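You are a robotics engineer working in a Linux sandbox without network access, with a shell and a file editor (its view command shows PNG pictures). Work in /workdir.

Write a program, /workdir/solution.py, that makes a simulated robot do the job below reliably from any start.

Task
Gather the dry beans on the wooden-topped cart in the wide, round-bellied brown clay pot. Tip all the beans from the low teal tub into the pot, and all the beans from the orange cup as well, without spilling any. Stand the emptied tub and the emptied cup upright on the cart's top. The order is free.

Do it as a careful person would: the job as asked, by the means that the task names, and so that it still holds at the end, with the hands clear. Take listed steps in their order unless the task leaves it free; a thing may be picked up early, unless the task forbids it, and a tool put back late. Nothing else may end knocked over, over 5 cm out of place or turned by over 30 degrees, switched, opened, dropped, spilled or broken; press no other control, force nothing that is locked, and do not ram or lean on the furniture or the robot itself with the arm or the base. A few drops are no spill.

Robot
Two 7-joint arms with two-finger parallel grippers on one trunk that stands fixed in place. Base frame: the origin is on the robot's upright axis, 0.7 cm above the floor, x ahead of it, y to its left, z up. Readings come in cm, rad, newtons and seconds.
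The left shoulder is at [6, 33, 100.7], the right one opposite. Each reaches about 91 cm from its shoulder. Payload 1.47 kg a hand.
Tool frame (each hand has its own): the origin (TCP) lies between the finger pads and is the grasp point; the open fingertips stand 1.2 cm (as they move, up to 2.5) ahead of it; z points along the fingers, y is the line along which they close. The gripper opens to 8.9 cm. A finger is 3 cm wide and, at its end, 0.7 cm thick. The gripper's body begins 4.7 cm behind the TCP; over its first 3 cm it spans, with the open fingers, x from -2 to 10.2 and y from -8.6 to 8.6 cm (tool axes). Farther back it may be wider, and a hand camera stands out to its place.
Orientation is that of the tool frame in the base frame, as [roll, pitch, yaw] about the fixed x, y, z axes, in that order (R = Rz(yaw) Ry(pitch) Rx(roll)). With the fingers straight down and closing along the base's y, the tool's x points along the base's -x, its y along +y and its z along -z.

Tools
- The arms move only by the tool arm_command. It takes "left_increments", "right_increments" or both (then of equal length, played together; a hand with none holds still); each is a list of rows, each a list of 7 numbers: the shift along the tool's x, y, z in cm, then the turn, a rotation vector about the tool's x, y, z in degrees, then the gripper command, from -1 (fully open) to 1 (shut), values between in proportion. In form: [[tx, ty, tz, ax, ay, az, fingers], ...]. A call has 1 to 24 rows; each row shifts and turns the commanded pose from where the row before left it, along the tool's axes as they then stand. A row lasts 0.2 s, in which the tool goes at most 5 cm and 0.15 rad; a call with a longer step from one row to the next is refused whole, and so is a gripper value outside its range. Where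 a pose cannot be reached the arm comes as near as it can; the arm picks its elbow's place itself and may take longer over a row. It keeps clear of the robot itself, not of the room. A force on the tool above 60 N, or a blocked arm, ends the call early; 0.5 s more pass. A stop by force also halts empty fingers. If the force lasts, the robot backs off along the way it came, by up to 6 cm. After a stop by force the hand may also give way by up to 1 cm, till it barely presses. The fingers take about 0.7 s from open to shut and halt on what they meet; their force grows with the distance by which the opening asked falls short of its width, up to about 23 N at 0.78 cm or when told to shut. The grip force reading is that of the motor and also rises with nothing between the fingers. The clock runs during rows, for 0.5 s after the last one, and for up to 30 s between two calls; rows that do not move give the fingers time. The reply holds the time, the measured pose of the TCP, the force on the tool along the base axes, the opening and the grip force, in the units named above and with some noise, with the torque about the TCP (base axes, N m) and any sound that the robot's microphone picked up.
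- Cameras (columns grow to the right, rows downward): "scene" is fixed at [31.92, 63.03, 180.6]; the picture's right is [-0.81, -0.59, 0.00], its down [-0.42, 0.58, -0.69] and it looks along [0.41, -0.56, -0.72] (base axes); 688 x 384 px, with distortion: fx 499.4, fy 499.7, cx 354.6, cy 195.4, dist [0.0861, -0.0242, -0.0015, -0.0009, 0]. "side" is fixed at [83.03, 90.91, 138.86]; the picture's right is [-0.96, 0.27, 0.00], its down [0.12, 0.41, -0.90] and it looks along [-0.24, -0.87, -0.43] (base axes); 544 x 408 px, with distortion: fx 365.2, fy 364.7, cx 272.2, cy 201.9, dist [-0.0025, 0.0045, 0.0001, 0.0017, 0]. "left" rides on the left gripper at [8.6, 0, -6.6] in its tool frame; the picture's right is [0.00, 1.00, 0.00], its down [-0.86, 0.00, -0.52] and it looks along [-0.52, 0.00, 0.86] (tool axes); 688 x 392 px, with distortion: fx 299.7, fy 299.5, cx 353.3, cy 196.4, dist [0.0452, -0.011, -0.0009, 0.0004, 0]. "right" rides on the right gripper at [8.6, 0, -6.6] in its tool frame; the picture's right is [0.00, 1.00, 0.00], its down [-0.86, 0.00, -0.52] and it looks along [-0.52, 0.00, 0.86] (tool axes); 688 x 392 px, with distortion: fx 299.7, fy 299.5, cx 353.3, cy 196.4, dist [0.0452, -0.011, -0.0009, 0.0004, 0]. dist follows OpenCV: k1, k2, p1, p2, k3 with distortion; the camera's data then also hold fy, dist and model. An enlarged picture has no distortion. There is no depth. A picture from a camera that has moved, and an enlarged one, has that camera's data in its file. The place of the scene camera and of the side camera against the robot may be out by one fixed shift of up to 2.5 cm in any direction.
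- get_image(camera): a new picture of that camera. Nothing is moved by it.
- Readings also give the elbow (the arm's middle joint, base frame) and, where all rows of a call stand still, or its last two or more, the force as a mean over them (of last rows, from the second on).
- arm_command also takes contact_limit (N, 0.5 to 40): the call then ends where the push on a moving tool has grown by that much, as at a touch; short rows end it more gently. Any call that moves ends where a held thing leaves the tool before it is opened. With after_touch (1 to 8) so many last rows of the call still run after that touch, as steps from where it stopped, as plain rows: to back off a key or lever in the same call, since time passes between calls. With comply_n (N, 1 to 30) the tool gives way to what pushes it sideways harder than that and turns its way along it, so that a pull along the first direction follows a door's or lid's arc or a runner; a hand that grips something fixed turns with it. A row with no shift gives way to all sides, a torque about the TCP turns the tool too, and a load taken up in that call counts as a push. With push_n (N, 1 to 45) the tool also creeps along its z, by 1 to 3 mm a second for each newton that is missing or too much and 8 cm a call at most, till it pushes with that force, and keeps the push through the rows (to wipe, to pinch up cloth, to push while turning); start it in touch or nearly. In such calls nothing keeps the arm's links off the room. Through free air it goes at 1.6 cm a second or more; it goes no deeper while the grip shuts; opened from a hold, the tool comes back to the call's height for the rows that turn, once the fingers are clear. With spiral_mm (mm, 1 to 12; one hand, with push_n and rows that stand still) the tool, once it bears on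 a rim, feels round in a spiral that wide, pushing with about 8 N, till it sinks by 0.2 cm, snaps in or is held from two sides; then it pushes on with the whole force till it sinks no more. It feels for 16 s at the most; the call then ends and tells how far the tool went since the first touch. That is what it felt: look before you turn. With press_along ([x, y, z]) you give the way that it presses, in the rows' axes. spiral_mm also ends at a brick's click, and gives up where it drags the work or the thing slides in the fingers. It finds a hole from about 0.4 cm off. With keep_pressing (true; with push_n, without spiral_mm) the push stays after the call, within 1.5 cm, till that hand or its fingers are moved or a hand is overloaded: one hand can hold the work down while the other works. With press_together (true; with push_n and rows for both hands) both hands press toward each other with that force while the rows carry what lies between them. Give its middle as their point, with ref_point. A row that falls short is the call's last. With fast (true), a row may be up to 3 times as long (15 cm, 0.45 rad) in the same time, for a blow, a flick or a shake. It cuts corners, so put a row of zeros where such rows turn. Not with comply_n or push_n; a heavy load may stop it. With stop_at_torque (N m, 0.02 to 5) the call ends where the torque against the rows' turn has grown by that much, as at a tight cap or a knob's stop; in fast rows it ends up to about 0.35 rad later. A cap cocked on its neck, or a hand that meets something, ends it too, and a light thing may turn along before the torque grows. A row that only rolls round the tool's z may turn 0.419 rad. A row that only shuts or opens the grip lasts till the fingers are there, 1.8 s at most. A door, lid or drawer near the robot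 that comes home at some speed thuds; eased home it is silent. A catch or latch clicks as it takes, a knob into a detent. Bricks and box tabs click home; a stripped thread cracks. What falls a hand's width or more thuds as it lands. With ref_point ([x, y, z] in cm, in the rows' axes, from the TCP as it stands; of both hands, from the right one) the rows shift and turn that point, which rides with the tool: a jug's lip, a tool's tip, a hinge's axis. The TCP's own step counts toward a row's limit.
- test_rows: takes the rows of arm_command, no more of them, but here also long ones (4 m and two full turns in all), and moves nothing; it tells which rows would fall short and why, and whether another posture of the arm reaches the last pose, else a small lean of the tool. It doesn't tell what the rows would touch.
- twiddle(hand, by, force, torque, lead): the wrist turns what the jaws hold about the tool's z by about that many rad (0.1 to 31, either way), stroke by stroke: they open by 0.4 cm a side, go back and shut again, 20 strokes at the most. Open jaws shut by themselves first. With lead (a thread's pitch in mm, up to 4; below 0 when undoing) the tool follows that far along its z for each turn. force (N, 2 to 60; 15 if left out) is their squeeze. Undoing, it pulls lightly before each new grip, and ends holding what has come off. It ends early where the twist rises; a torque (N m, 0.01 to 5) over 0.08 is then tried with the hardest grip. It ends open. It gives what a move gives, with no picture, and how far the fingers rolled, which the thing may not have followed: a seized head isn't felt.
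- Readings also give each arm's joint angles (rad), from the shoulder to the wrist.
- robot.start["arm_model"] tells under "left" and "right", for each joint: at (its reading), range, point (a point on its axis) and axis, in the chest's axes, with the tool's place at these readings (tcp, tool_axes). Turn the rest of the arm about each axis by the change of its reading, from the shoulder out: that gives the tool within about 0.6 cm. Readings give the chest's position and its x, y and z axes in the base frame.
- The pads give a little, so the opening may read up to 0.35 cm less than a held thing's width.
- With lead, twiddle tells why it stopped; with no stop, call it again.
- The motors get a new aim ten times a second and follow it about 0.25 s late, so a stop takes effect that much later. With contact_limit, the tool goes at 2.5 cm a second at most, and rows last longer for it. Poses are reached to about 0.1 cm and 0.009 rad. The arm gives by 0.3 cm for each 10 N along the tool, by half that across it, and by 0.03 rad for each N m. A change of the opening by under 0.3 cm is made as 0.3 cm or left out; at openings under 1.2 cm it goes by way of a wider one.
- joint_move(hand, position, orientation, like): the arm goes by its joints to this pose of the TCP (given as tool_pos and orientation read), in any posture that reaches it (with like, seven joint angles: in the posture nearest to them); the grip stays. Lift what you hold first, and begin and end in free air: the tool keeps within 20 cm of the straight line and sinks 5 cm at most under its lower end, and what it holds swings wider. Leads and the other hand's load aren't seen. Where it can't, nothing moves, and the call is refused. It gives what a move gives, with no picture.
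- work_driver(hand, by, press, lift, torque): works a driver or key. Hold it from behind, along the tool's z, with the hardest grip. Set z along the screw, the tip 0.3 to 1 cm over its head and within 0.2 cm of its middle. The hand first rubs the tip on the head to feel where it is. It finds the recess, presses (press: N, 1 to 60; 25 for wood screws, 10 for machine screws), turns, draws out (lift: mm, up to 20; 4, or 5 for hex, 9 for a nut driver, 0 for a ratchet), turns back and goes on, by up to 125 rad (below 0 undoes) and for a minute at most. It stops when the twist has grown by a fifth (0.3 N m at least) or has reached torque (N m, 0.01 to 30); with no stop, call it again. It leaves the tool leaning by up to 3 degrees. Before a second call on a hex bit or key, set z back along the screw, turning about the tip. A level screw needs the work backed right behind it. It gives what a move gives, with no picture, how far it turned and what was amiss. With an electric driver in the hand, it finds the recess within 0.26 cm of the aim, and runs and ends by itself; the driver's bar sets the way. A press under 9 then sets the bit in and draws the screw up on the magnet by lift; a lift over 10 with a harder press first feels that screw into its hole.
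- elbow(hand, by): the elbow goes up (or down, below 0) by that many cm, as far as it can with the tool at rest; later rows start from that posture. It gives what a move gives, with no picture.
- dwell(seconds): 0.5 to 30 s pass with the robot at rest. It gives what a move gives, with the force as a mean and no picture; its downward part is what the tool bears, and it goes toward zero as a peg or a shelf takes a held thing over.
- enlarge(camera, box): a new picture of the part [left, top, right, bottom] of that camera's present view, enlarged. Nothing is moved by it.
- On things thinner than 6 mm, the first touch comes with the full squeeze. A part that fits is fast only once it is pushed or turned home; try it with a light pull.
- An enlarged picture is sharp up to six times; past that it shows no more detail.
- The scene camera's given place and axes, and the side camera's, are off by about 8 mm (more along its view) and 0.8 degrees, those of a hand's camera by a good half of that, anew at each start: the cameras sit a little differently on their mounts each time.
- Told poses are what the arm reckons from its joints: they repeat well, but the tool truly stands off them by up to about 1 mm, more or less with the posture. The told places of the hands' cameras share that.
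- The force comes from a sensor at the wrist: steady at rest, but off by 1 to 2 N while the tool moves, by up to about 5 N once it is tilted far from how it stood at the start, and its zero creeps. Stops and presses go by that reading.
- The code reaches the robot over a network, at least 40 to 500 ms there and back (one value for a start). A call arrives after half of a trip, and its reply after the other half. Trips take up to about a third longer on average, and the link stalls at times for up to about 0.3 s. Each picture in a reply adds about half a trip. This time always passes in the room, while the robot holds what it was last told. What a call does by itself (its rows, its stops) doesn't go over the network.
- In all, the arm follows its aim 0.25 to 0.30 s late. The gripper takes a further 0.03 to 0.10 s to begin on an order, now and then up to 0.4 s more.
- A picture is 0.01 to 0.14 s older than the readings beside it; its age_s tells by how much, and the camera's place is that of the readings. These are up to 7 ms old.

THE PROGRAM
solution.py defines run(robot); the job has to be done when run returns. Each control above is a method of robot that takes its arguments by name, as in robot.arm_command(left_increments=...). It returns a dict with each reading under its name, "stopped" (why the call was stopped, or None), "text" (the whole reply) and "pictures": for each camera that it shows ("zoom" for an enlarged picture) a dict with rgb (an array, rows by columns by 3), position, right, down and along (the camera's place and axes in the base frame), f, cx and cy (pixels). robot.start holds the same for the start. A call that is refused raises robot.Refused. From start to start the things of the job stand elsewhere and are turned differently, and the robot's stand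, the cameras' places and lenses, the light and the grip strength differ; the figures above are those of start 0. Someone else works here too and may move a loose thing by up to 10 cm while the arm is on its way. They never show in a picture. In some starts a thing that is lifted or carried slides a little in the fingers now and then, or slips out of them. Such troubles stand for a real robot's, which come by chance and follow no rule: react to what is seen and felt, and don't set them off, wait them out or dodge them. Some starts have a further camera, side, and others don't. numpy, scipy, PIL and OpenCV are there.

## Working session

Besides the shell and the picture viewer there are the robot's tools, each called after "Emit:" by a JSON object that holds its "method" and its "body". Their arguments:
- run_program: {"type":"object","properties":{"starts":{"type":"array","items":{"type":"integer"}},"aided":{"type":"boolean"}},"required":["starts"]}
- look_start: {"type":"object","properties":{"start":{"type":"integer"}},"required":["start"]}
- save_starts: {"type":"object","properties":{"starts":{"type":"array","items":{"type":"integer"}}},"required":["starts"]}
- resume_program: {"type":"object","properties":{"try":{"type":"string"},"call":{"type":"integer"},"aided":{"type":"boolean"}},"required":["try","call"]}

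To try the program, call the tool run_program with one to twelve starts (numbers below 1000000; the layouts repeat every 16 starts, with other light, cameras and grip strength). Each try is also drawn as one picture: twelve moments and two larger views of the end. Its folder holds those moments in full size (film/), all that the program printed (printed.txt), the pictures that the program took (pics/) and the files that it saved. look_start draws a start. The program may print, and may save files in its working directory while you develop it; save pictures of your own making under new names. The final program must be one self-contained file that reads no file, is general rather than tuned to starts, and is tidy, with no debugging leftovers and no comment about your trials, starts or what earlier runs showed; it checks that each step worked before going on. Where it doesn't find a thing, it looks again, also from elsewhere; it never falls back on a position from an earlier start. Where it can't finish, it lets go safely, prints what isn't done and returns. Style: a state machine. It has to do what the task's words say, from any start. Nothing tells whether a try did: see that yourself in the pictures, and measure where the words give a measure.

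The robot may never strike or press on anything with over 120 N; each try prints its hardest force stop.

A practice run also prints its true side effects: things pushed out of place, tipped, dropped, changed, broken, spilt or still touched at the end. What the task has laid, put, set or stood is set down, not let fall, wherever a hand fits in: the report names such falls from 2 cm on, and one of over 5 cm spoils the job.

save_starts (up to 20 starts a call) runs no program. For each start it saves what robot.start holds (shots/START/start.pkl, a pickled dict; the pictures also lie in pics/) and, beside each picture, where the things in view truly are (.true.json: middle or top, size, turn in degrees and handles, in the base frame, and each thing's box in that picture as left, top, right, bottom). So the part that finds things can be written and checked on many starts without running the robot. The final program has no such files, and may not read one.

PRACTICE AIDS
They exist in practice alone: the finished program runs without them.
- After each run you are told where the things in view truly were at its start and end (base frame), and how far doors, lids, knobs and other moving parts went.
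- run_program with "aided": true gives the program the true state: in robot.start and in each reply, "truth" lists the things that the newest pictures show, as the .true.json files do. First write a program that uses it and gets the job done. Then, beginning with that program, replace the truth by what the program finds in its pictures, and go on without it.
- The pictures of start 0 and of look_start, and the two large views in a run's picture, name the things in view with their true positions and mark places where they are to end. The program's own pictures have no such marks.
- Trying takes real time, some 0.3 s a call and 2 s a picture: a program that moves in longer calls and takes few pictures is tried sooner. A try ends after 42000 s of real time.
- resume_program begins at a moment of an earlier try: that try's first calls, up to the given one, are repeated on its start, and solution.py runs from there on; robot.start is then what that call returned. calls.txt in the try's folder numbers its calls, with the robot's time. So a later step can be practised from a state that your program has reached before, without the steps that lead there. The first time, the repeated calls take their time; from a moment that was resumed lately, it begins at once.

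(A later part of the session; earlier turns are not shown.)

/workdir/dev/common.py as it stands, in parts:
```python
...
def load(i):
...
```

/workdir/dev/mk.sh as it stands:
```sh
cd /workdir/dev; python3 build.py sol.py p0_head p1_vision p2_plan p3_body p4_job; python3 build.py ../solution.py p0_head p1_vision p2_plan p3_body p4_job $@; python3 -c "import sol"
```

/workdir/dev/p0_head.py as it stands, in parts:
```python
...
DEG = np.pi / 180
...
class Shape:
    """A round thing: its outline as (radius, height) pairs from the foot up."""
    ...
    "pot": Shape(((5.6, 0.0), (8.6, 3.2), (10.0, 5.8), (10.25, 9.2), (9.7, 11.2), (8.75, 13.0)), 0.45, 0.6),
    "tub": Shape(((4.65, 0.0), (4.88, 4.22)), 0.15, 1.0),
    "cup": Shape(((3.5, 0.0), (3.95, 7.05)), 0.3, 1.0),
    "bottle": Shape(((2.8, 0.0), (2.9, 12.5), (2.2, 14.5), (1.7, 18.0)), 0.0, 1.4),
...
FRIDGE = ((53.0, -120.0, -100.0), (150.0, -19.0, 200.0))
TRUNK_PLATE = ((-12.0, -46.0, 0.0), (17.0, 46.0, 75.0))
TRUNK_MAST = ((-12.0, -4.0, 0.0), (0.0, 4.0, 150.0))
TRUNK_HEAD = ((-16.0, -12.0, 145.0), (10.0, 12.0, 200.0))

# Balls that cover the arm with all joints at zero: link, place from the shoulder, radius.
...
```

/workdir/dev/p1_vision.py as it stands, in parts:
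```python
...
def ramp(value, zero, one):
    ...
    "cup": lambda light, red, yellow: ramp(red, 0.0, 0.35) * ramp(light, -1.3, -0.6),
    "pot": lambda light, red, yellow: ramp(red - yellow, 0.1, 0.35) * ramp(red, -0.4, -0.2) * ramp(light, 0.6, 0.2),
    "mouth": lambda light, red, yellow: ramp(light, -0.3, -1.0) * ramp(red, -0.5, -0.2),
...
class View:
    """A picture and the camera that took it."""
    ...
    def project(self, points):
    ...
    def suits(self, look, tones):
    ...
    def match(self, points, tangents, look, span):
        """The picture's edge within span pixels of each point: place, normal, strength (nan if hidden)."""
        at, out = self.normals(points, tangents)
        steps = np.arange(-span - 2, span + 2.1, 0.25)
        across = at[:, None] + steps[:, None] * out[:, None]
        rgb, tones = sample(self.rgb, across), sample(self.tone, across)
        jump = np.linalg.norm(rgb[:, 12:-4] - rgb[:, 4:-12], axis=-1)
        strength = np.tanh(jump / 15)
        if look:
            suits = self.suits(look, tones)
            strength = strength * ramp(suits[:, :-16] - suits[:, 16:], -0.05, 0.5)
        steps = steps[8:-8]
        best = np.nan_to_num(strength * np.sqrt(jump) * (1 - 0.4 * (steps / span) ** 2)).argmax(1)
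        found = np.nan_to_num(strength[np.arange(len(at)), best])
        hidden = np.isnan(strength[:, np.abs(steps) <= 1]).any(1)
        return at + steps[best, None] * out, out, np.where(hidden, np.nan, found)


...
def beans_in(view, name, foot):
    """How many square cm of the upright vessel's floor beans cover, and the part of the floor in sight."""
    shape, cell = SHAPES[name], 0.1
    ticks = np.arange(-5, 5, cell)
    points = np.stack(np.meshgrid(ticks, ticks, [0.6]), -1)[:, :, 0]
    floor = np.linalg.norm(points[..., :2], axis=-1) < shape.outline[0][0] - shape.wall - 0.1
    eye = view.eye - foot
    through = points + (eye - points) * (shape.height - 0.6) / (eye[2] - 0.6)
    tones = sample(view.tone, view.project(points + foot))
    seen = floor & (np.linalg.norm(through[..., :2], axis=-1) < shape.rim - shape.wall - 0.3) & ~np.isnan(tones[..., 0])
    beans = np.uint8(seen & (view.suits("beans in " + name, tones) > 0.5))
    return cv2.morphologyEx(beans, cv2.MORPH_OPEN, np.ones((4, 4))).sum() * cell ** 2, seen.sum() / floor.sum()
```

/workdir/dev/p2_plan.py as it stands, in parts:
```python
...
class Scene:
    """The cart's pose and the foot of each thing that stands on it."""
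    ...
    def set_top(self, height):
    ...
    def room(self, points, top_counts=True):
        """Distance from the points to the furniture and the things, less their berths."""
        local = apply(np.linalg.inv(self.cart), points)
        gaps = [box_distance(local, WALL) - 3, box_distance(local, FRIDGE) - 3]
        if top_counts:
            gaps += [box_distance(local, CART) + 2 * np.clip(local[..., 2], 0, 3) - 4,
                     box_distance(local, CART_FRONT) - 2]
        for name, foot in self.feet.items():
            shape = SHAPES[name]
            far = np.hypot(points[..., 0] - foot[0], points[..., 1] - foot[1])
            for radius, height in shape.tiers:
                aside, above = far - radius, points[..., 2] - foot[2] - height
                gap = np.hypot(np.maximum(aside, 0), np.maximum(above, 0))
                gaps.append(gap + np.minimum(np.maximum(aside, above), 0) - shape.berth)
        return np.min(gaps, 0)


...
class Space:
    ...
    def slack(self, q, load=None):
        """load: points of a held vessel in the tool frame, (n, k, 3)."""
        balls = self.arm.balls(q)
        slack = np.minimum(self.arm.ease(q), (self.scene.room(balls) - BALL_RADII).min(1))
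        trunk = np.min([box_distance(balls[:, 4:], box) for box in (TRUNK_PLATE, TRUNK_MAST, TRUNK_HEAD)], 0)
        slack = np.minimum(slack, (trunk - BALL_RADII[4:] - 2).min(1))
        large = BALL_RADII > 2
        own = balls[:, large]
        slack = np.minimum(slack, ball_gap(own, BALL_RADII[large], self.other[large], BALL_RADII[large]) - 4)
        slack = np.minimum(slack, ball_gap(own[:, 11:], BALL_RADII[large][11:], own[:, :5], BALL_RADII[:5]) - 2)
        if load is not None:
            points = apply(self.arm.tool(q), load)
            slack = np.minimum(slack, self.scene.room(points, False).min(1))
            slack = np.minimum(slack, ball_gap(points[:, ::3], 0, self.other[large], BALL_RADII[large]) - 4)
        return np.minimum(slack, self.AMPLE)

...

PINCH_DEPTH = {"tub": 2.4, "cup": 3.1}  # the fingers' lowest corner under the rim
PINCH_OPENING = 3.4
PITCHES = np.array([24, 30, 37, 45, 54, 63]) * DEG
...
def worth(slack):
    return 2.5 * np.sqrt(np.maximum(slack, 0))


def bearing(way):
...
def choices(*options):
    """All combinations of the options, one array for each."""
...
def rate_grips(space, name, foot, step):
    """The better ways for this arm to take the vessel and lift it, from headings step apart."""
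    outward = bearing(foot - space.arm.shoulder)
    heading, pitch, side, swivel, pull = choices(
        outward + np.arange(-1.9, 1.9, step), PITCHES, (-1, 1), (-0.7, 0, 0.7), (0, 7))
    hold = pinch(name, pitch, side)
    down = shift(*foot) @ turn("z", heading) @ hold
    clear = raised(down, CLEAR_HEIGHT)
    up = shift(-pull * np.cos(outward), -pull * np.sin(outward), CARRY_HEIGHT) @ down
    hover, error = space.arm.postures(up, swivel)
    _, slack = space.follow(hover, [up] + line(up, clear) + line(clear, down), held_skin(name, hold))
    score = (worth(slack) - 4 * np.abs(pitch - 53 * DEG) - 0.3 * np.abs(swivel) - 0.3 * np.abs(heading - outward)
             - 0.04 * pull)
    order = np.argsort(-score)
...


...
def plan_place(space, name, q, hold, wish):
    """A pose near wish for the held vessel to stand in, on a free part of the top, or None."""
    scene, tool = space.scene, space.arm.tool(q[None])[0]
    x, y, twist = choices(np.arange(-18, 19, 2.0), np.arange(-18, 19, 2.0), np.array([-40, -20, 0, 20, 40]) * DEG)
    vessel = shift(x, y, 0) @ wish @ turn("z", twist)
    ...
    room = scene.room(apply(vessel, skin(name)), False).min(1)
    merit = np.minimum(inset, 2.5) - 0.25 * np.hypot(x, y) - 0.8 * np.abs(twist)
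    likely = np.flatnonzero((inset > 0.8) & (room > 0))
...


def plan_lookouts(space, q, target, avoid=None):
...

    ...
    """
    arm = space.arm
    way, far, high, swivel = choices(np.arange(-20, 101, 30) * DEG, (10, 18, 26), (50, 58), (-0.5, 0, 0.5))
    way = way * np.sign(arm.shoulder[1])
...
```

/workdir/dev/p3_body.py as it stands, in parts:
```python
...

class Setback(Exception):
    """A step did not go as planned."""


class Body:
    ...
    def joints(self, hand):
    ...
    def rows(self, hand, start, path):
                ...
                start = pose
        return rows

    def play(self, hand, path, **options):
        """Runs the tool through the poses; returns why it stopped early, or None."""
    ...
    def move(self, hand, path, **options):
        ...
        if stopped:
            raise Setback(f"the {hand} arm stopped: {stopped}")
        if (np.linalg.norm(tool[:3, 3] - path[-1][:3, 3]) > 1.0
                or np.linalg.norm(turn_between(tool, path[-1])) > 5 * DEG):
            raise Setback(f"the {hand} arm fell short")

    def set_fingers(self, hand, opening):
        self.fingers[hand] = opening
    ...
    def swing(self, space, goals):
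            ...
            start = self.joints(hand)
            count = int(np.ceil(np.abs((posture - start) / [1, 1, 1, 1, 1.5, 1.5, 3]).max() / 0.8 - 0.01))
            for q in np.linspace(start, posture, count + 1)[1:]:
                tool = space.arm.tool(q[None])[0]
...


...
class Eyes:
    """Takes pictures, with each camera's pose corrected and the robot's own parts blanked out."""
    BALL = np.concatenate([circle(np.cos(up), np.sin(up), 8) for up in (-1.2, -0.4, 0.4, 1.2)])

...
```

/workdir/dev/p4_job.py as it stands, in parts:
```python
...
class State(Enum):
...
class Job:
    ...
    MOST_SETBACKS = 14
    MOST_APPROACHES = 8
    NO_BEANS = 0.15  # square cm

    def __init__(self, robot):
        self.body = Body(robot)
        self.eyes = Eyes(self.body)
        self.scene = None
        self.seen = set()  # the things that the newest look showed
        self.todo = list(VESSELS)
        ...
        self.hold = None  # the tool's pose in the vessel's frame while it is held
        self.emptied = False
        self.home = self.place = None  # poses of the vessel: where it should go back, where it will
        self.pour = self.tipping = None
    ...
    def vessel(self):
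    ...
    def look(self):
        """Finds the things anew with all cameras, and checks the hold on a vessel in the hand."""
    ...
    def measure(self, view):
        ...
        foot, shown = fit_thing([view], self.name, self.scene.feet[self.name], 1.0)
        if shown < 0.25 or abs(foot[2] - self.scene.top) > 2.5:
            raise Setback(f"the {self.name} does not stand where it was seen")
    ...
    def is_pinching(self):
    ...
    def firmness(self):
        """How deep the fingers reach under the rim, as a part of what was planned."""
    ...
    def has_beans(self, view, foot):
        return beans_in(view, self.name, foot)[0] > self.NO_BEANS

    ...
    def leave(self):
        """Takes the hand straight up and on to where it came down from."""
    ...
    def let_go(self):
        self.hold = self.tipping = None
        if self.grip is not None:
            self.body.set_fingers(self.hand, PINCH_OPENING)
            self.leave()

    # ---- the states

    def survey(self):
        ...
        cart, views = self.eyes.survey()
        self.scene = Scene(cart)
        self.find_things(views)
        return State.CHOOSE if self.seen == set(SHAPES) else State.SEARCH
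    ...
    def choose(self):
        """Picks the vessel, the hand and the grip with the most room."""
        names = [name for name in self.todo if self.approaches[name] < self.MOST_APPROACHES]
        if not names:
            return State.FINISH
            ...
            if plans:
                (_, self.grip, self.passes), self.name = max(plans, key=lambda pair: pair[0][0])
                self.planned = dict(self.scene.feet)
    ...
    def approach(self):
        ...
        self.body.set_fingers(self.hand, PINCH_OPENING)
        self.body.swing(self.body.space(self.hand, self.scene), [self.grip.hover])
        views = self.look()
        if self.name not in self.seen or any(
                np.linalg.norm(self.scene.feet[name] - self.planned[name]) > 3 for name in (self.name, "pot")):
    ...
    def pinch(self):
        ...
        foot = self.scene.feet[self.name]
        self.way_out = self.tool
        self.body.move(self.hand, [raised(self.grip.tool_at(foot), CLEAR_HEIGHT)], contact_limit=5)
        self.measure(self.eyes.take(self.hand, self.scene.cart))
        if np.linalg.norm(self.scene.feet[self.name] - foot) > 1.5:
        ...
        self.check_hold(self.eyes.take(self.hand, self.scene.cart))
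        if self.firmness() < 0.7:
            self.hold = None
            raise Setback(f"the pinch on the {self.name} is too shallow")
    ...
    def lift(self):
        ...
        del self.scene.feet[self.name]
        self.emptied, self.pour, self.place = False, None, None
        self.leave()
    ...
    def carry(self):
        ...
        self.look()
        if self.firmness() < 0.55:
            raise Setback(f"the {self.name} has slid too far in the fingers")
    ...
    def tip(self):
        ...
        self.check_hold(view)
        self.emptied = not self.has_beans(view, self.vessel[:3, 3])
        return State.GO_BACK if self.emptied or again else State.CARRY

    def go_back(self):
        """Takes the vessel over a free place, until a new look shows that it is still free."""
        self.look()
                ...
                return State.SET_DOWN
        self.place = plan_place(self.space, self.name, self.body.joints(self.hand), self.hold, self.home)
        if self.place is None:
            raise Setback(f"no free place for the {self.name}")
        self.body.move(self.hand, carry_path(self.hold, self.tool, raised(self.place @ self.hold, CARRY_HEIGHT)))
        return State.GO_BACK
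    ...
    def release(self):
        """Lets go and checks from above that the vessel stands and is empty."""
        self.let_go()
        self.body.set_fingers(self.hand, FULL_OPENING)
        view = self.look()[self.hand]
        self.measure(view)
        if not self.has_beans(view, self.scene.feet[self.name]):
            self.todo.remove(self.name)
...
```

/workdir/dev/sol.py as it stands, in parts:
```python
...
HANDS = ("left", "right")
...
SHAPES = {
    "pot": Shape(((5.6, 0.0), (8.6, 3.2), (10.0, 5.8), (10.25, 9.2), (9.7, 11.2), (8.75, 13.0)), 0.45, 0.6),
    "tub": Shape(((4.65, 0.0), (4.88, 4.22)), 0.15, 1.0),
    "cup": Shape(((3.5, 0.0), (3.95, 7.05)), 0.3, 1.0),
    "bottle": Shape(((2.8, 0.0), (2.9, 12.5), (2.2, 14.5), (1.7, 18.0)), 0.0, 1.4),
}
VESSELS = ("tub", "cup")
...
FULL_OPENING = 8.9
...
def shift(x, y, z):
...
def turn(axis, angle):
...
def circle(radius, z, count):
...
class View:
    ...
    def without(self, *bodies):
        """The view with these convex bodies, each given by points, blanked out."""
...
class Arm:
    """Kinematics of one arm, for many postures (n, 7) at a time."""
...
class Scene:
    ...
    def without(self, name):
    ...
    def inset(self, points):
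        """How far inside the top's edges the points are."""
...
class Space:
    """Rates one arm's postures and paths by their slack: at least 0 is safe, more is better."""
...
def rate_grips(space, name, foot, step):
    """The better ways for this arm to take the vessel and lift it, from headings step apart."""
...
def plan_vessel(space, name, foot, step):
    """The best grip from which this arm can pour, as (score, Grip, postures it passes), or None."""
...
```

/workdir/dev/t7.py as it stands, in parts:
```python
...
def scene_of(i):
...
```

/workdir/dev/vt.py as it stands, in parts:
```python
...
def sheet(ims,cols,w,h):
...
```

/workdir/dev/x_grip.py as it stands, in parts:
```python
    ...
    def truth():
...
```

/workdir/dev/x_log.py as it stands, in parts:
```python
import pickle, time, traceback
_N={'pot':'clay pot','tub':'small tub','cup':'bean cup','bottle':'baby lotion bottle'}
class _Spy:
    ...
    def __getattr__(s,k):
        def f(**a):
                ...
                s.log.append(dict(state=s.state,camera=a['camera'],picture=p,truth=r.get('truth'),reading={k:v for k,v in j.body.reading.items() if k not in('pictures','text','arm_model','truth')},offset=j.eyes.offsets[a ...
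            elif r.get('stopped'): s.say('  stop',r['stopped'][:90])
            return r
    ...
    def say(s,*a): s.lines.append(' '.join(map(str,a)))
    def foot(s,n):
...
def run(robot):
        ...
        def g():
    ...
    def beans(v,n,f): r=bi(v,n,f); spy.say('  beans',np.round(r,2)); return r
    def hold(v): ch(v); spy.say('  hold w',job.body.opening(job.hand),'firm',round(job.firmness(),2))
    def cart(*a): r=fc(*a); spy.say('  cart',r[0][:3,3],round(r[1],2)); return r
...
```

```bash
cd /workdir/dev; python3 - <<'EOF'
import re
def sub(f,a,b,n=1):
    s=open(f).read(); assert s.count(a)>=1,(f,a); open(f,'w').write(s.replace(a,b) if n==0 else s.replace(a,b,n))
sub('p0_head.py','Shape(((4.65, 0.0), (4.88, 4.22)), 0.15, 1.0)','Shape(((4.7, 0.0), (4.94, 4.22)), 0.22, 1.0)')
sub('p0_head.py','Shape(((3.5, 0.0), (3.95, 7.05)), 0.3, 1.0)','Shape(((3.55, 0.0), (4.0, 7.05)), 0.35, 1.0)')
sub('p0_head.py','''TRUNK_PLATE = ((-12.0, -46.0, 0.0), (17.0, 46.0, 75.0))
TRUNK_MAST = ((-12.0, -4.0, 0.0), (0.0, 4.0, 150.0))
TRUNK_HEAD = ((-16.0, -12.0, 145.0), (10.0, 12.0, 200.0))
''','''
# In the base frame: the plate under the shoulders, the mast, the head and the space behind the back.
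TRUNK = (((-12.0, -46.0, 0.0), (17.0, 46.0, 75.0)), ((-12.0, -4.0, 0.0), (0.0, 4.0, 150.0)),
         ((-16.0, -12.0, 145.0), (10.0, 12.0, 200.0)), ((-60.0, -22.0, 0.0), (-15.0, 22.0, 200.0)))
''')
sub('p2_plan.py','for box in (TRUNK_PLATE, TRUNK_MAST, TRUNK_HEAD)','for box in TRUNK')
sub('p1_vision.py','''    "pot": lambda''','''    "glint": lambda light, red, yellow: ramp(light, 0.1, 0.35),
    "pot": lambda''')
sub('p1_vision.py','''            suits = self.suits(look, tones)
            strength''','''            suits = np.maximum(self.suits(look, tones), self.suits("glint", tones) * (look == "cup"))
            strength''')
sub('p2_plan.py','PINCH_DEPTH = {"tub": 2.4, "cup": 3.1}','PINCH_DEPTH = {"tub": 2.8, "cup": 3.3}')
sub('p2_plan.py','return 2.5 * np.sqrt(np.maximum(slack, 0))','return 3.5 * (1 - np.exp(-np.maximum(slack, 0) / 1.2))')
sub('p2_plan.py','''    score = (worth(slack) - 4 * np.abs(pitch - 53 * DEG) - 0.3 * np.abs(swivel) - 0.3 * np.abs(heading - outward)
             - 0.04 * pull)''','''    score = (worth(slack) - 9 * (PITCHES[-1] - pitch) ** 2 - 0.3 * np.abs(swivel) - 0.3 * np.abs(heading - outward)
             - 0.04 * pull)''')
EOF
cat > sub.py <<'EOF'
def sub(f,a,b):
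    s=open(f).read(); assert s.count(a)==1,(f,s.count(a),a); open(f,'w').write(s.replace(a,b))
EOF
sh mk.sh x_log; python3 ds.py;  python3 t7.py $(seq 0 15)
```

```text
    012_start0 ('cup', 'hold') 197.2 [-0.21 -0.53 -0.61] 0.5
    012_start10 ('tub', 'recover') 217.2 [ 0.96  0.36 -0.27] 0.0
('cup', 'approach') 8 mean [-0.03 -0.03 -0.21  0.55] sd [0.1  0.07 0.07] max [0.2  0.12 0.33] minshown 0.52
('cup', 'high') 6 mean [-0.05 -0.05 -0.02  0.99] sd [0.1  0.02 0.12] max [0.19 0.08 0.19] minshown 0.98
('cup', 'hold') 40 mean [-0.01 -0.05  0.03  0.53] sd [0.07 0.1  0.13] max [0.21 0.53 0.61] minshown 0.42
('cup', 'low') 6 mean [-0.03 -0.    0.02  0.82] sd [0.06 0.03 0.12] max [0.12 0.04 0.16] minshown 0.78
('cup', 'pinch') 8 mean [ 0.   -0.01  0.03  0.62] sd [0.09 0.06 0.09] max [0.15 0.09 0.18] minshown 0.49
('tub', 'approach') 8 mean [ 0.01 -0.11 -0.03  0.75] sd [0.14 0.09 0.18] max [0.22 0.24 0.27] minshown 0.59
('tub', 'high') 8 mean [-0.02 -0.02  0.09  0.96] sd [0.13 0.02 0.12] max [0.24 0.05 0.25] minshown 0.89
('tub', 'hold') 50 mean [-0.03 -0.05 -0.02  0.55] sd [0.08 0.09 0.13] max [0.2  0.26 0.43] minshown 0.5
('tub', 'low') 8 mean [-0.04 -0.    0.04  0.62] sd [0.11 0.04 0.06] max [0.25 0.07 0.11] minshown 0.53
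('tub', 'pinch') 8 mean [-0.03 -0.04 -0.03  0.74] sd [0.11 0.04 0.08] max [0.2  0.09 0.16] minshown 0.65
('tub', 'recover') 2 mean [ 0.25  0.01 -0.14  0.  ] sd [0.72 0.35 0.13] max [0.96 0.36 0.27] minshown 0.0
 0 | tub r4.2/45 L45 gap 44 [ 41.  33. 124.] 2.9s | cup l3.5/45 L30 gap 32 [ 48. -25. 121.] 3.0s
 1 | tub r4.4/45 L45 gap 23 [ 45.  25. 119.] 3.1s | cup l4.3/54 r3.9/45 L52 gap 20 [ 37. -31. 124.] 4.9s
 2 | tub r4.4/45 L46 gap 18 [ 41.  34. 124.] 2.7s | cup l3.8/45 r3.9/45 L46 gap 18 [ 41.  34. 124.] 5.5s
 3 | tub l3.4/45 r4.1/37 L45 gap 16 [ 31.  43. 131.] 4.2s | cup l3.7/54 r3.7/45 L56 gap 24 [ 40. -32. 125.] 4.8s
 4 | tub r4.8/54 L40 gap 30 [ 37.  30. 131.] 2.3s | cup l2.9/37 r4.6/54 L40 gap 26 [ 37.  30. 131.] 4.2s
 5 | tub r4.4/45 L42 gap 27 [ 40.  32. 125.] 2.8s | cup l1.5/30 L39 gap 26 [ 44. -37. 123.] 1.9s
 6 | tub l3.8/45 r4.9/54 L41 gap 18 [ 39.  32. 124.] 3.7s | cup l3.3/45 r3.9/45 L41 gap 28 [ 39.  32. 124.] 4.5s
 7 | tub r2.3/45 L43 gap 30 [ 41.  32. 125.] 1.1s | cup l-0.4/24 r4.0/45 L43 gap 20 [ 41.  32. 125.] 3.9s
 8 | tub r1.6/37 L46 gap 18 [ 40.  34. 124.] 1.7s | cup l3.9/45 L58 gap 44 [ 40. -33. 125.] 2.3s
 9 | tub r4.3/45 L41 gap 26 [ 40.  32. 124.] 2.9s | cup l2.6/37 r3.9/45 L41 gap 23 [ 40.  32. 124.] 4.3s
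10 | tub r3.1/37 L47 gap 26 [ 35.  20. 125.] 2.6s | cup l3.4/45 L2 gap 37 [ 47. -24. 130.] 2.5s
11 | tub r3.8/45 L40 gap 32 [ 29.  39. 133.] 1.8s | cup l2.9/37 r4.0/45 L40 gap 29 [ 29.  39. 133.] 3.9s
12 | tub l3.8/45 r3.1/37 L8 gap 13 [ 27. -27. 126.] 4.1s | cup l3.9/45 r2.6/37 L8 gap 16 [ 45. -21. 130.] 4.5s
13 | tub r4.4/54 L41 gap 27 [ 28.  26. 134.] 2.8s | cup r3.0/37 L41 gap 44 [ 28.  26. 134.] 2.9s
14 | tub l3.0/37 r4.8/54 L44 gap 18 [ 37.  32. 128.] 3.7s | cup l4.3/54 r4.3/63 L44 gap 17 [ 37.  32. 128.] 5.3s
15 | tub r4.4/45 L44 gap 40 [ 33.  18. 123.] 2.8s | cup l3.8/45 L37 gap 26 [ 41. -34. 123.] 3.1s
```

```bash
cd /workdir/dev; cat > t9.py <<'EOF'
from t7 import *
def moved(i,k):
    sc=scene_of(i); rnd=np.random.default_rng(i*100+k); n=('pot','tub','cup')[k%3]
    for _ in range(200):
        a=rnd.uniform(0,7); f=sc.feet[n]+rnd.uniform(6,10)*np.array([np.cos(a),np.sin(a),0])
        if sc.inset(f[None])[0]>SHAPES[n].outline[0][0]+1 and all(np.linalg.norm(f-g)>SHAPES[n].radius+SHAPES[m].radius+1.5 for m,g in sc.without(n).feet.items()): break
    sc.feet[n]=f; return sc,n
def one(a):
    i,k=a; s,T=load(i); sc,m=moved(i,k); A={h:Arm(s,h) for h in HANDS}; out=[]
    for n in VESSELS:
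        if m not in('pot',n): continue
        P=[p for h in HANDS for p in [plan_vessel(Space(A[h],sc.without(n)),n,sc.feet[n],.14)] if p]
        p=max(P,key=lambda p:p[0]) if P else None
        out.append((i,k,m,n,p and round(np.degrees(np.arcsin(-p[1].hold[2,2])))))
    return out
if __name__=='__main__':
    R=sum(Pool(2).map(one,[(i,k) for i in range(16) for k in range(9)]),[])
    import collections; print(collections.Counter(r[4] for r in R)); print([r for r in R if not r[4] or r[4]<37])
EOF
OMP_NUM_THREADS=1 timeout 570 python3 t9.py
```

```text
Counter({45: 109, 54: 43, 37: 27, 63: 5, 30: 5, None: 3})
[(5, 0, 'pot', 'cup', 30), (5, 8, 'cup', 'cup', 30), (7, 1, 'tub', 'tub', None), (7, 4, 'tub', 'tub', 30), (7, 6, 'pot', 'cup', 30), (10, 5, 'cup', 'cup', 30), (11, 1, 'tub', 'tub', None), (11, 4, 'tub', 'tub', None)]
```

```bash
cd /workdir/dev; cat > t10.py <<'EOF'
from t9 import *
for i,k in ((7,1),(11,1),(11,4),(7,4)):
    s,T=load(i); sc,m=moved(i,k); A={h:Arm(s,h) for h in HANDS}; n='tub'
    print(i,k,{n:f[:2].round() for n,f in sc.feet.items()},'inset',sc.inset(sc.feet[n][None]))
    for h in HANDS:
        sp=Space(A[h],sc.without(n)); G=rate_grips(sp,n,sc.feet[n],.05); p=plan_vessel(sp,n,sc.feet[n],.05)
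        print('  ',h,'dist',np.linalg.norm((sc.feet[n]-A[h].shoulder)[:2]).round(),len(G),{round(np.degrees(np.arcsin(-g.hold[2,2]))) for g in G},p and p[0])
EOF
python3 t10.py
```

```text
7 1 {'pot': array([ 80., -13.]), 'tub': array([ 96., -39.]), 'cup': array([68., 19.]), 'bottle': array([ 73., -40.])} inset [6.55]
   left dist 115.0 0 set() None
   right dist 90.0 0 set() None
11 1 {'pot': array([ 72., -17.]), 'tub': array([ 98., -28.]), 'cup': array([63.,  7.]), 'bottle': array([ 98., -45.])} inset [16.8]
   left dist 111.0 0 set() None
   right dist 93.0 0 set() None
11 4 {'pot': array([ 72., -17.]), 'tub': array([ 97., -24.]), 'cup': array([63.,  7.]), 'bottle': array([ 98., -45.])} inset [14.94]
   left dist 108.0 0 set() None
   right dist 92.0 0 set() None
7 4 {'pot': array([ 80., -13.]), 'tub': array([ 89., -41.]), 'cup': array([68., 19.]), 'bottle': array([ 73., -40.])} inset [7.87]
   left dist 112.0 0 set() None
   right dist 84.0 5 {24, 30} -1.0335448962146292
```

```bash
cd /workdir/dev; python3 - <<'EOF'
from sub import sub
sub('p3_body.py','''            count = int(np.ceil(np.abs((posture - start) / [1, 1, 1, 1, 1.5, 1.5, 3]).max() / 0.8 - 0.01))
''','''            count = int(np.ceil(np.abs((posture - start) / JOINT_STEPS).max() - 0.05))
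''')
sub('p3_body.py','''                    raise Setback(f"the {hand} arm stopped: {stopped}")


def other''','''                    raise Setback(f"the {hand} arm stopped: {stopped}")
                if np.abs(self.joints(hand) - q).max() > 0.3:
                    raise Setback(f"the {hand} arm took another posture")


def other''')
sub('p3_body.py','''class Setback(Exception):''','''JOINT_STEPS = np.array([0.3, 0.25, 0.3, 0.3, 0.45, 0.45, 0.9])  # short steps keep the arm on the checked way


class Setback(Exception):''')
sub('p2_plan.py','''choices(np.arange(-20, 101, 30) * DEG, (10, 18, 26), (50, 58), (-0.5, 0, 0.5))''','''choices(np.arange(-40, 101, 20) * DEG, (12, 20, 28, 34), (48, 56), np.arange(-1, 1.1, 0.5))''')
sub('p2_plan.py','''    x, y, twist = choices(np.arange(-18, 19, 2.0), np.arange(-18, 19, 2.0), np.array([-40, -20, 0, 20, 40]) * DEG)''','''    x, y, twist = choices(np.arange(-24, 25, 2.0), np.arange(-24, 25, 2.0), np.arange(-40, 41, 20) * DEG)''')
sub('p2_plan.py','''    merit = np.minimum(inset, 2.5) - 0.25 * np.hypot(x, y) - 0.8 * np.abs(twist)''','''    merit = np.minimum(inset, 2.5) + 0.5 * np.minimum(room, 2) - 0.25 * np.hypot(x, y) - 0.8 * np.abs(twist)''')
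sub('p1_vision.py','''    """How many square cm of the upright vessel's floor beans cover, and the part of the floor in sight."""''','''    """The part of the upright vessel's floor, as far as it is in sight, that beans cover."""''')
sub('p1_vision.py','''.sum() * cell ** 2, seen.sum() / floor.sum()''','''.sum() / max(seen.sum(), 1)''')
sub('p1_vision.py','''    shape, cell = SHAPES[name], 0.1
    ticks = np.arange(-5, 5, cell)''','''    shape = SHAPES[name]
    ticks = np.arange(-5, 5, 0.1)''')
f='p4_job.py'
sub(f,'''    MOST_APPROACHES = 8
    NO_BEANS = 0.15  # square cm
''','''    MOST_APPROACHES = 8
    MOST_TIPS = 3
    NO_BEANS = {"tub": 0.004, "cup": 0.3}
''')
sub(f,'''        self.scene = None
''','''        self.scene = self.surveyed_top = None
''')
sub(f,'''        self.emptied = False
        self.home''','''        self.home''')
sub(f,'''abs(foot[2] - self.scene.top) > 2.5:''','''abs(foot[2] - self.surveyed_top) > 2.5:''')
sub(f,'''beans_in(view, self.name, foot)[0] > self.NO_BEANS''','''beans_in(view, self.name, foot) > self.NO_BEANS[self.name]''')
sub(f,'''        if self.grip is not None:
            self.body.set_fingers(self.hand, PINCH_OPENING)
            self.leave()
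''','''        if self.grip is not None:
            if self.is_pinching():
                self.body.set_fingers(self.hand, PINCH_OPENING)
            self.leave()
''')
sub(f,'''        self.scene = Scene(cart)
''','''        self.scene, self.surveyed_top = Scene(cart), cart[2, 3]
''')
sub(f,'''        names = [name for name in self.todo if self.approaches[name] < self.MOST_APPROACHES]''','''        names = [name for name in self.todo
                 if self.approaches[name] < self.MOST_APPROACHES and self.tips[name] < self.MOST_TIPS]''')
sub(f,'''max(plans, key=lambda pair: pair[0][0])''','''max(
                    plans, key=lambda pair: pair[0][0] - self.approaches[pair[1]] // 2)''')
sub(f,'''[self.grip.hover])
''','''[self.grip.hover])
        self.body.set_fingers(self.hand, FULL_OPENING)
''')
sub(f,'''        self.way_out = self.tool
''','''        self.way_out = self.tool
        self.body.set_fingers(self.hand, PINCH_OPENING)
''')
sub(f,'''        self.emptied, self.pour, self.place = False, None, None''','''        self.pour = self.place = None''')
sub(f,'''self.firmness() < 0.55''','''self.firmness() < 0.7''')
sub(f,'''        if self.firmness() < 0.7:
            self.hold = None''','''        if self.firmness() < 0.8:
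            self.hold = None''')
sub(f,'''        self.emptied = not self.has_beans(view, self.vessel[:3, 3])
        return State.GO_BACK if self.emptied or again else State.CARRY''','''        return State.CARRY if not again and self.has_beans(view, self.vessel[:3, 3]) else State.GO_BACK''')
sub(f,'''        """Takes the vessel over a free place, until a new look shows that it is still free."""''','''        """Takes the vessel over its old place, or the nearest if it is sliding, until a new look shows that free."""''')
sub(f,'''        self.place = plan_place(self.space, self.name, self.body.joints(self.hand), self.hold, self.home)
        if self.place is None:
            raise Setback(f"no free place for the {self.name}")
''','''        below = shift(*self.vessel[:2, 3], self.scene.top) @ turn("z", bearing(self.vessel[:3, 0]))
        for wish in (self.home, below) if self.firmness() > 0.85 else (below, self.home):
            self.place = plan_place(self.space, self.name, self.body.joints(self.hand), self.hold, wish)
            if self.place is not None:
                break
        else:
            raise Setback(f"no free place for the {self.name}")
''')
sub(f,'''        if not self.has_beans(view, self.scene.feet[self.name]):''','''        if self.tips[self.name] and not self.has_beans(view, self.scene.feet[self.name]):''')
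sub(f,'''        self.let_go()
        self.look()
        return State.CHOOSE''','''        self.let_go()
        self.scene.set_top(self.surveyed_top)
        self.look()
        return State.CHOOSE''')
sub('x_log.py','''            elif r.get('stopped')''','''            elif k=='joint_move' and np.abs(np.array(r[a['hand']+'_joint angles'])-a['like']).max()>.08: s.say('  DEVIATES',np.round(a['like'],2),np.array(r[a['hand']+'_joint angles'])-a['like'],r['stopped'])
            elif r.get('stopped')''')
sub('x_log.py','''            return r
        return f
''','''            for l in r.get('text','').splitlines():
                if k!='get_image' and not l.startswith(('time','left_','right_','chest','stop','truth')): s.say('  TEXT',l[:120])
            return r
        return f
''')
sub('x_log.py',"""'firm',round(job.firmness(),2))""","""'firm',round(job.firmness(),2),'tilt',spy.truth.get(_N[job.name],{}).get('tilt'))""")
EOF
sh mk.sh x_log; python3 t7.py 10 12 3
cat > d7.py <<'EOF'
from vt import *
ims=[]
for i in range(76):
    s,T=load(i); best=None
    if 'small tub' not in T: continue
    f=np.array(T['small tub']['centre'])
    for c in ('right','left','scene'):
        v=View(c,s['pictures'][c]); p=v.project(f+circle(5,2.1,16))
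        if p.min()>3 and p[:,0].max()<v.rgb.shape[1]-3 and p[:,1].max()<v.rgb.shape[0]-3: break
    lo=np.maximum(p.min(0)-4,0).astype(int); hi=(p.max(0)+4).astype(int)
    im=cv2.resize((255*(v.rgb[lo[1]:hi[1],lo[0]:hi[0]]/255.)**.6).astype(np.uint8),(100,100)); cv2.putText(im,str(i)+('' if 'side' in s['pictures'] else 'N'),(2,12),0,.4,(255,255,0),1); ims.append(im)
sheet(ims,13,100,100)
EOF
python3 d7.py
```

```text
10 | tub r3.1/37 L224 gap 22 [ 35.  17. 123.] 2.9s | cup l3.4/45 L18 gap 26 [ 54. -19. 120.] 2.6s
12 | tub l3.8/45 r3.1/37 L31 gap 3 [ 45. -25. 129.] 4.4s | cup l3.9/45 r2.6/37 L31 gap 20 [ 45. -25. 129.] 4.5s
 3 | tub l3.4/45 r4.1/37 L220 gap 26 [ 38.  46. 123.] 4.2s | cup l3.7/54 r3.7/45 L241 gap 26 [ 44. -36. 123.] 4.8s
```

View /workdir/pics/a.png

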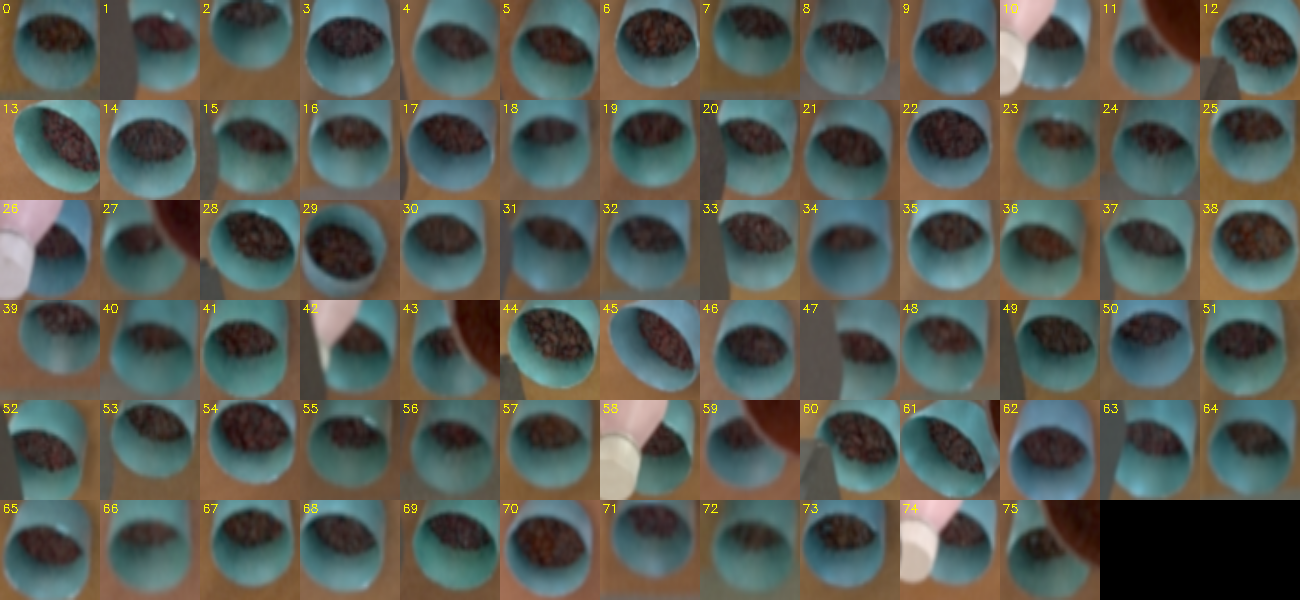

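Emit:
{"method": "run_program", "body": {"starts": [16,17,18,19,20,21,22,23], "aided": true}}

```text
start 16: the program ran to its end; ended at 179 s after 135 calls; force stops 0; side effects: none; picture: runs/016_start16/film.png
truly, at the start (base frame, cm): bean cup middle [82.2, 18.9, 88.5], turned -10.0 degrees; clay pot middle [74.9, -3.7, 91.5], turned -167.0 degrees; white cart top top [72.1, -2.4, 85.0], turned -85.0 degrees; small tub middle [84.5, -30.7, 87.1], turned -176.0 degrees
truly, at the end (base frame, cm): bean cup middle [82.2, 18.9, 88.5], turned -8.0 degrees; clay pot middle [74.9, -3.7, 91.5], turned -167.0 degrees; white cart top top [72.1, -2.4, 85.0], turned -85.0 degrees; small tub middle [84.5, -30.6, 87.1], turned 164.0 degrees; baby lotion bottle middle [66.3, -44.9, 94.0], turned -115.0 degrees
truly, parts that move: white cart side top drawer slides from 0 (shut) to 265 (open) mm: 0 at the start, 0 to 0 on the way, 0 at the end; white cart side third drawer slides from 0 (shut) to 265 (open) mm: 28.4 at the start, 28.4 to 28.4 on the way, 28.4 at the end; white cart drawer slides from 0 (shut) to 265 (open) mm: 0 at the start, 0 to 0 on the way, 0 at the end
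Done: the beans are in the pot, tub and cup stand empty.

start 17: the program ran to its end; ended at 185 s after 129 calls; force stops 0; side effects: none; picture: runs/016_start17/film.png
truly, at the start (base frame, cm): bean cup middle [45.9, -1.4, 88.9], turned 111.0 degrees; clay pot middle [61.9, 8.8, 91.8], turned 140.0 degrees; white cart top top [75.3, -16.3, 85.3], turned -43.0 degrees; small tub middle [74.2, -32.2, 87.5], turned 5.0 degrees
truly, at the end (base frame, cm): bean cup middle [45.8, -1.7, 88.9], turned 104.0 degrees; clay pot middle [61.9, 8.8, 91.8], turned 140.0 degrees; white cart top top [75.3, -16.3, 85.3], turned -43.0 degrees; small tub middle [74.0, -31.7, 87.5], turned 9.0 degrees
truly, parts that move: white cart drawer slides from 0 (shut) to 265 (open) mm: 0 at the start, 0 to 0 on the way, 0 at the end; white cart side top drawer slides from 0 (shut) to 265 (open) mm: 0 at the start, 0 to 0 on the way, 0 at the end
Done: the beans are in the pot, tub and cup stand empty.

start 18: the program ran to its end; ended at 213 s after 136 calls; force stops 0; side effects: none; picture: runs/016_start18/film.png
truly, at the start (base frame, cm): bean cup middle [40.2, 2.7, 90.2], turned 121.0 degrees; clay pot middle [72.8, 2.3, 93.1], turned -16.0 degrees; white cart top top [77.9, -13.4, 86.6], turned -40.0 degrees; small tub middle [87.3, -17.8, 88.8], turned 75.0 degrees
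truly, at the end (base frame, cm): bean cup middle [40.3, 2.7, 90.2], turned 121.0 degrees; clay pot middle [72.8, 2.3, 93.1], turned -16.0 degrees; white cart top top [77.9, -13.4, 86.6], turned -40.0 degrees; small tub middle [87.3, -17.8, 88.8], turned 76.0 degrees
truly, parts that move: white cart drawer slides from 0 (shut) to 265 (open) mm: 0 at the start, 0 to 0 on the way, 0 at the end; white cart side top drawer slides from 0 (shut) to 265 (open) mm: 0 at the start, 0 to 0 on the way, 0 at the end; white cart side third drawer slides from 0 (shut) to 265 (open) mm: 0 at the start, 0 to 0 on the way, 0 at the end
Done: the beans are in the pot, tub and cup stand empty.

start 19: the program ran to its end; ended at 231 s after 146 calls; force stops 0; side effects: none; picture: runs/016_start19/film.png
truly, at the start (base frame, cm): bean cup middle [55.3, -2.0, 89.0], turned -52.0 degrees; clay pot middle [71.9, 7.5, 92.0], turned 40.0 degrees; white cart top top [76.6, -13.9, 85.5], turned -43.0 degrees; small tub middle [77.1, -17.5, 87.6], turned -60.0 degrees
truly, at the end (base frame, cm): bean cup middle [56.1, 0.7, 89.0], turned -55.0 degrees; clay pot middle [71.9, 7.5, 92.0], turned 40.0 degrees; white cart top top [76.6, -13.9, 85.5], turned -43.0 degrees; small tub middle [78.1, -19.1, 87.6], turned -59.0 degrees
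truly, parts that move: white cart drawer slides from 0 (shut) to 265 (open) mm: 0 at the start, 0 to 0 on the way, 0 at the end; white cart side top drawer slides from 0 (shut) to 265 (open) mm: 0 at the start, 0 to 0 on the way, 0 at the end
LIFT: the right arm stopped: stopped in row 8 (right hand): the held thing left the tool; the commanded pose is now the measured one
Done: the beans are in the pot, tub and cup stand empty.

start 20: the program ran to its end; ended at 224 s after 127 calls; force stops 0; side effects: none; picture: runs/016_start20/film.png
truly, at the start (base frame, cm): bean cup middle [59.7, 8.8, 88.3], turned -165.0 degrees; clay pot middle [65.2, -22.5, 91.2], turned 151.0 degrees; white cart top top [72.7, -24.6, 84.7], turned -50.0 degrees; small tub middle [74.7, -45.9, 86.9], turned -51.0 degrees
truly, at the end (base frame, cm): bean cup middle [59.8, 8.7, 88.3], turned -166.0 degrees; clay pot middle [65.2, -22.5, 91.2], turned 151.0 degrees; white cart top top [72.7, -24.6, 84.7], turned -50.0 degrees; small tub middle [74.7, -45.9, 86.9], turned -50.0 degrees
truly, parts that move: white cart drawer slides from 0 (shut) to 265 (open) mm: 0 at the start, 0 to 0 on the way, 0 at the end; white cart side top drawer slides from 0 (shut) to 265 (open) mm: 0 at the start, 0 to 0 on the way, 0 at the end
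Done: the beans are in the pot, tub and cup stand empty.

start 21: the program ran to its end; ended at 290 s after 202 calls; force stops 0; side effects: none; picture: runs/016_start21/film.png
truly, at the start (base frame, cm): bean cup middle [84.1, 16.7, 89.0], turned -93.0 degrees; clay pot middle [77.8, -14.3, 92.0], turned 99.0 degrees; white cart top top [70.6, -12.7, 85.5], turned -92.0 degrees; small tub middle [74.2, -38.6, 87.6], turned -8.0 degrees
truly, at the end (base frame, cm): bean cup middle [61.5, -20.3, 89.0], turned -126.0 degrees; clay pot middle [77.8, -14.3, 92.0], turned 99.0 degrees; white cart top top [70.6, -12.7, 85.5], turned -92.0 degrees; small tub middle [71.5, -31.2, 87.6], turned -12.0 degrees; baby lotion bottle middle [60.0, -56.3, 94.5], turned -122.0 degrees
truly, parts that move: white cart side top drawer slides from 0 (shut) to 265 (open) mm: 48.2 at the start, 48.2 to 48.2 on the way, 48.2 at the end; white cart side third drawer slides from 0 (shut) to 265 (open) mm: 42.2 at the start, 42.2 to 42.2 on the way, 42.2 at the end; white cart drawer slides from 0 (shut) to 265 (open) mm: 0 at the start, 0 to 0 on the way, 0 at the end
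APPROACH: the right arm took another posture
CARRY: the tub has slid too far in the fingers
Done: the beans are in the pot, tub and cup stand empty.

start 22: the program ran to its end; ended at 177 s after 123 calls; force stops 0; side effects: none; picture: runs/016_start22/film.png
truly, at the start (base frame, cm): bean cup middle [41.9, -8.0, 89.5], turned 108.0 degrees; clay pot middle [67.3, -8.5, 92.4], turned -51.0 degrees; white cart top top [71.3, -32.3, 85.9], turned -50.0 degrees; small tub middle [58.6, -32.1, 88.1], turned 102.0 degrees
truly, at the end (base frame, cm): bean cup middle [41.9, -7.7, 89.5], turned 105.0 degrees; clay pot middle [67.3, -8.5, 92.4], turned -51.0 degrees; white cart top top [71.3, -32.3, 85.9], turned -50.0 degrees; small tub middle [58.5, -32.1, 88.1], turned 101.0 degrees
truly, parts that move: white cart drawer slides from 0 (shut) to 265 (open) mm: 0 at the start, 0 to 0 on the way, 0 at the end
Done: the beans are in the pot, tub and cup stand empty.

start 23: the program ran to its end; ended at 210 s after 153 calls; force stops 0; side effects: none; picture: runs/016_start23/film.png
truly, at the start (base frame, cm): bean cup middle [68.2, 19.1, 89.2], turned 10.0 degrees; clay pot middle [79.9, -13.9, 92.2], turned -97.0 degrees; white cart top top [83.0, -3.2, 85.7], turned -91.0 degrees; small tub middle [88.9, -32.5, 87.8], turned -179.0 degrees
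truly, at the end (base frame, cm): bean cup middle [71.0, -28.2, 89.2], turned -43.0 degrees; clay pot middle [79.9, -13.9, 92.2], turned -97.0 degrees; white cart top top [83.0, -3.2, 85.7], turned -91.0 degrees; small tub middle [87.6, -31.0, 87.8], turned 179.0 degrees; baby lotion bottle middle [72.8, -40.4, 94.7], turned -121.0 degrees
truly, parts that move: white cart drawer slides from 0 (shut) to 265 (open) mm: 0 at the start, 0 to 0 on the way, 0 at the end; white cart side top drawer slides from 0 (shut) to 265 (open) mm: 0 at the start, 0 to 0 on the way, 0 at the end; white cart side third drawer slides from 0 (shut) to 265 (open) mm: 25 at the start, 25 to 25 on the way, 25 at the end
LIFT: the right arm stopped: stopped in row 8 (right hand): the held thing left the tool; the commanded pose is now the measured one
Done: the beans are in the pot, tub and cup stand empty.
```

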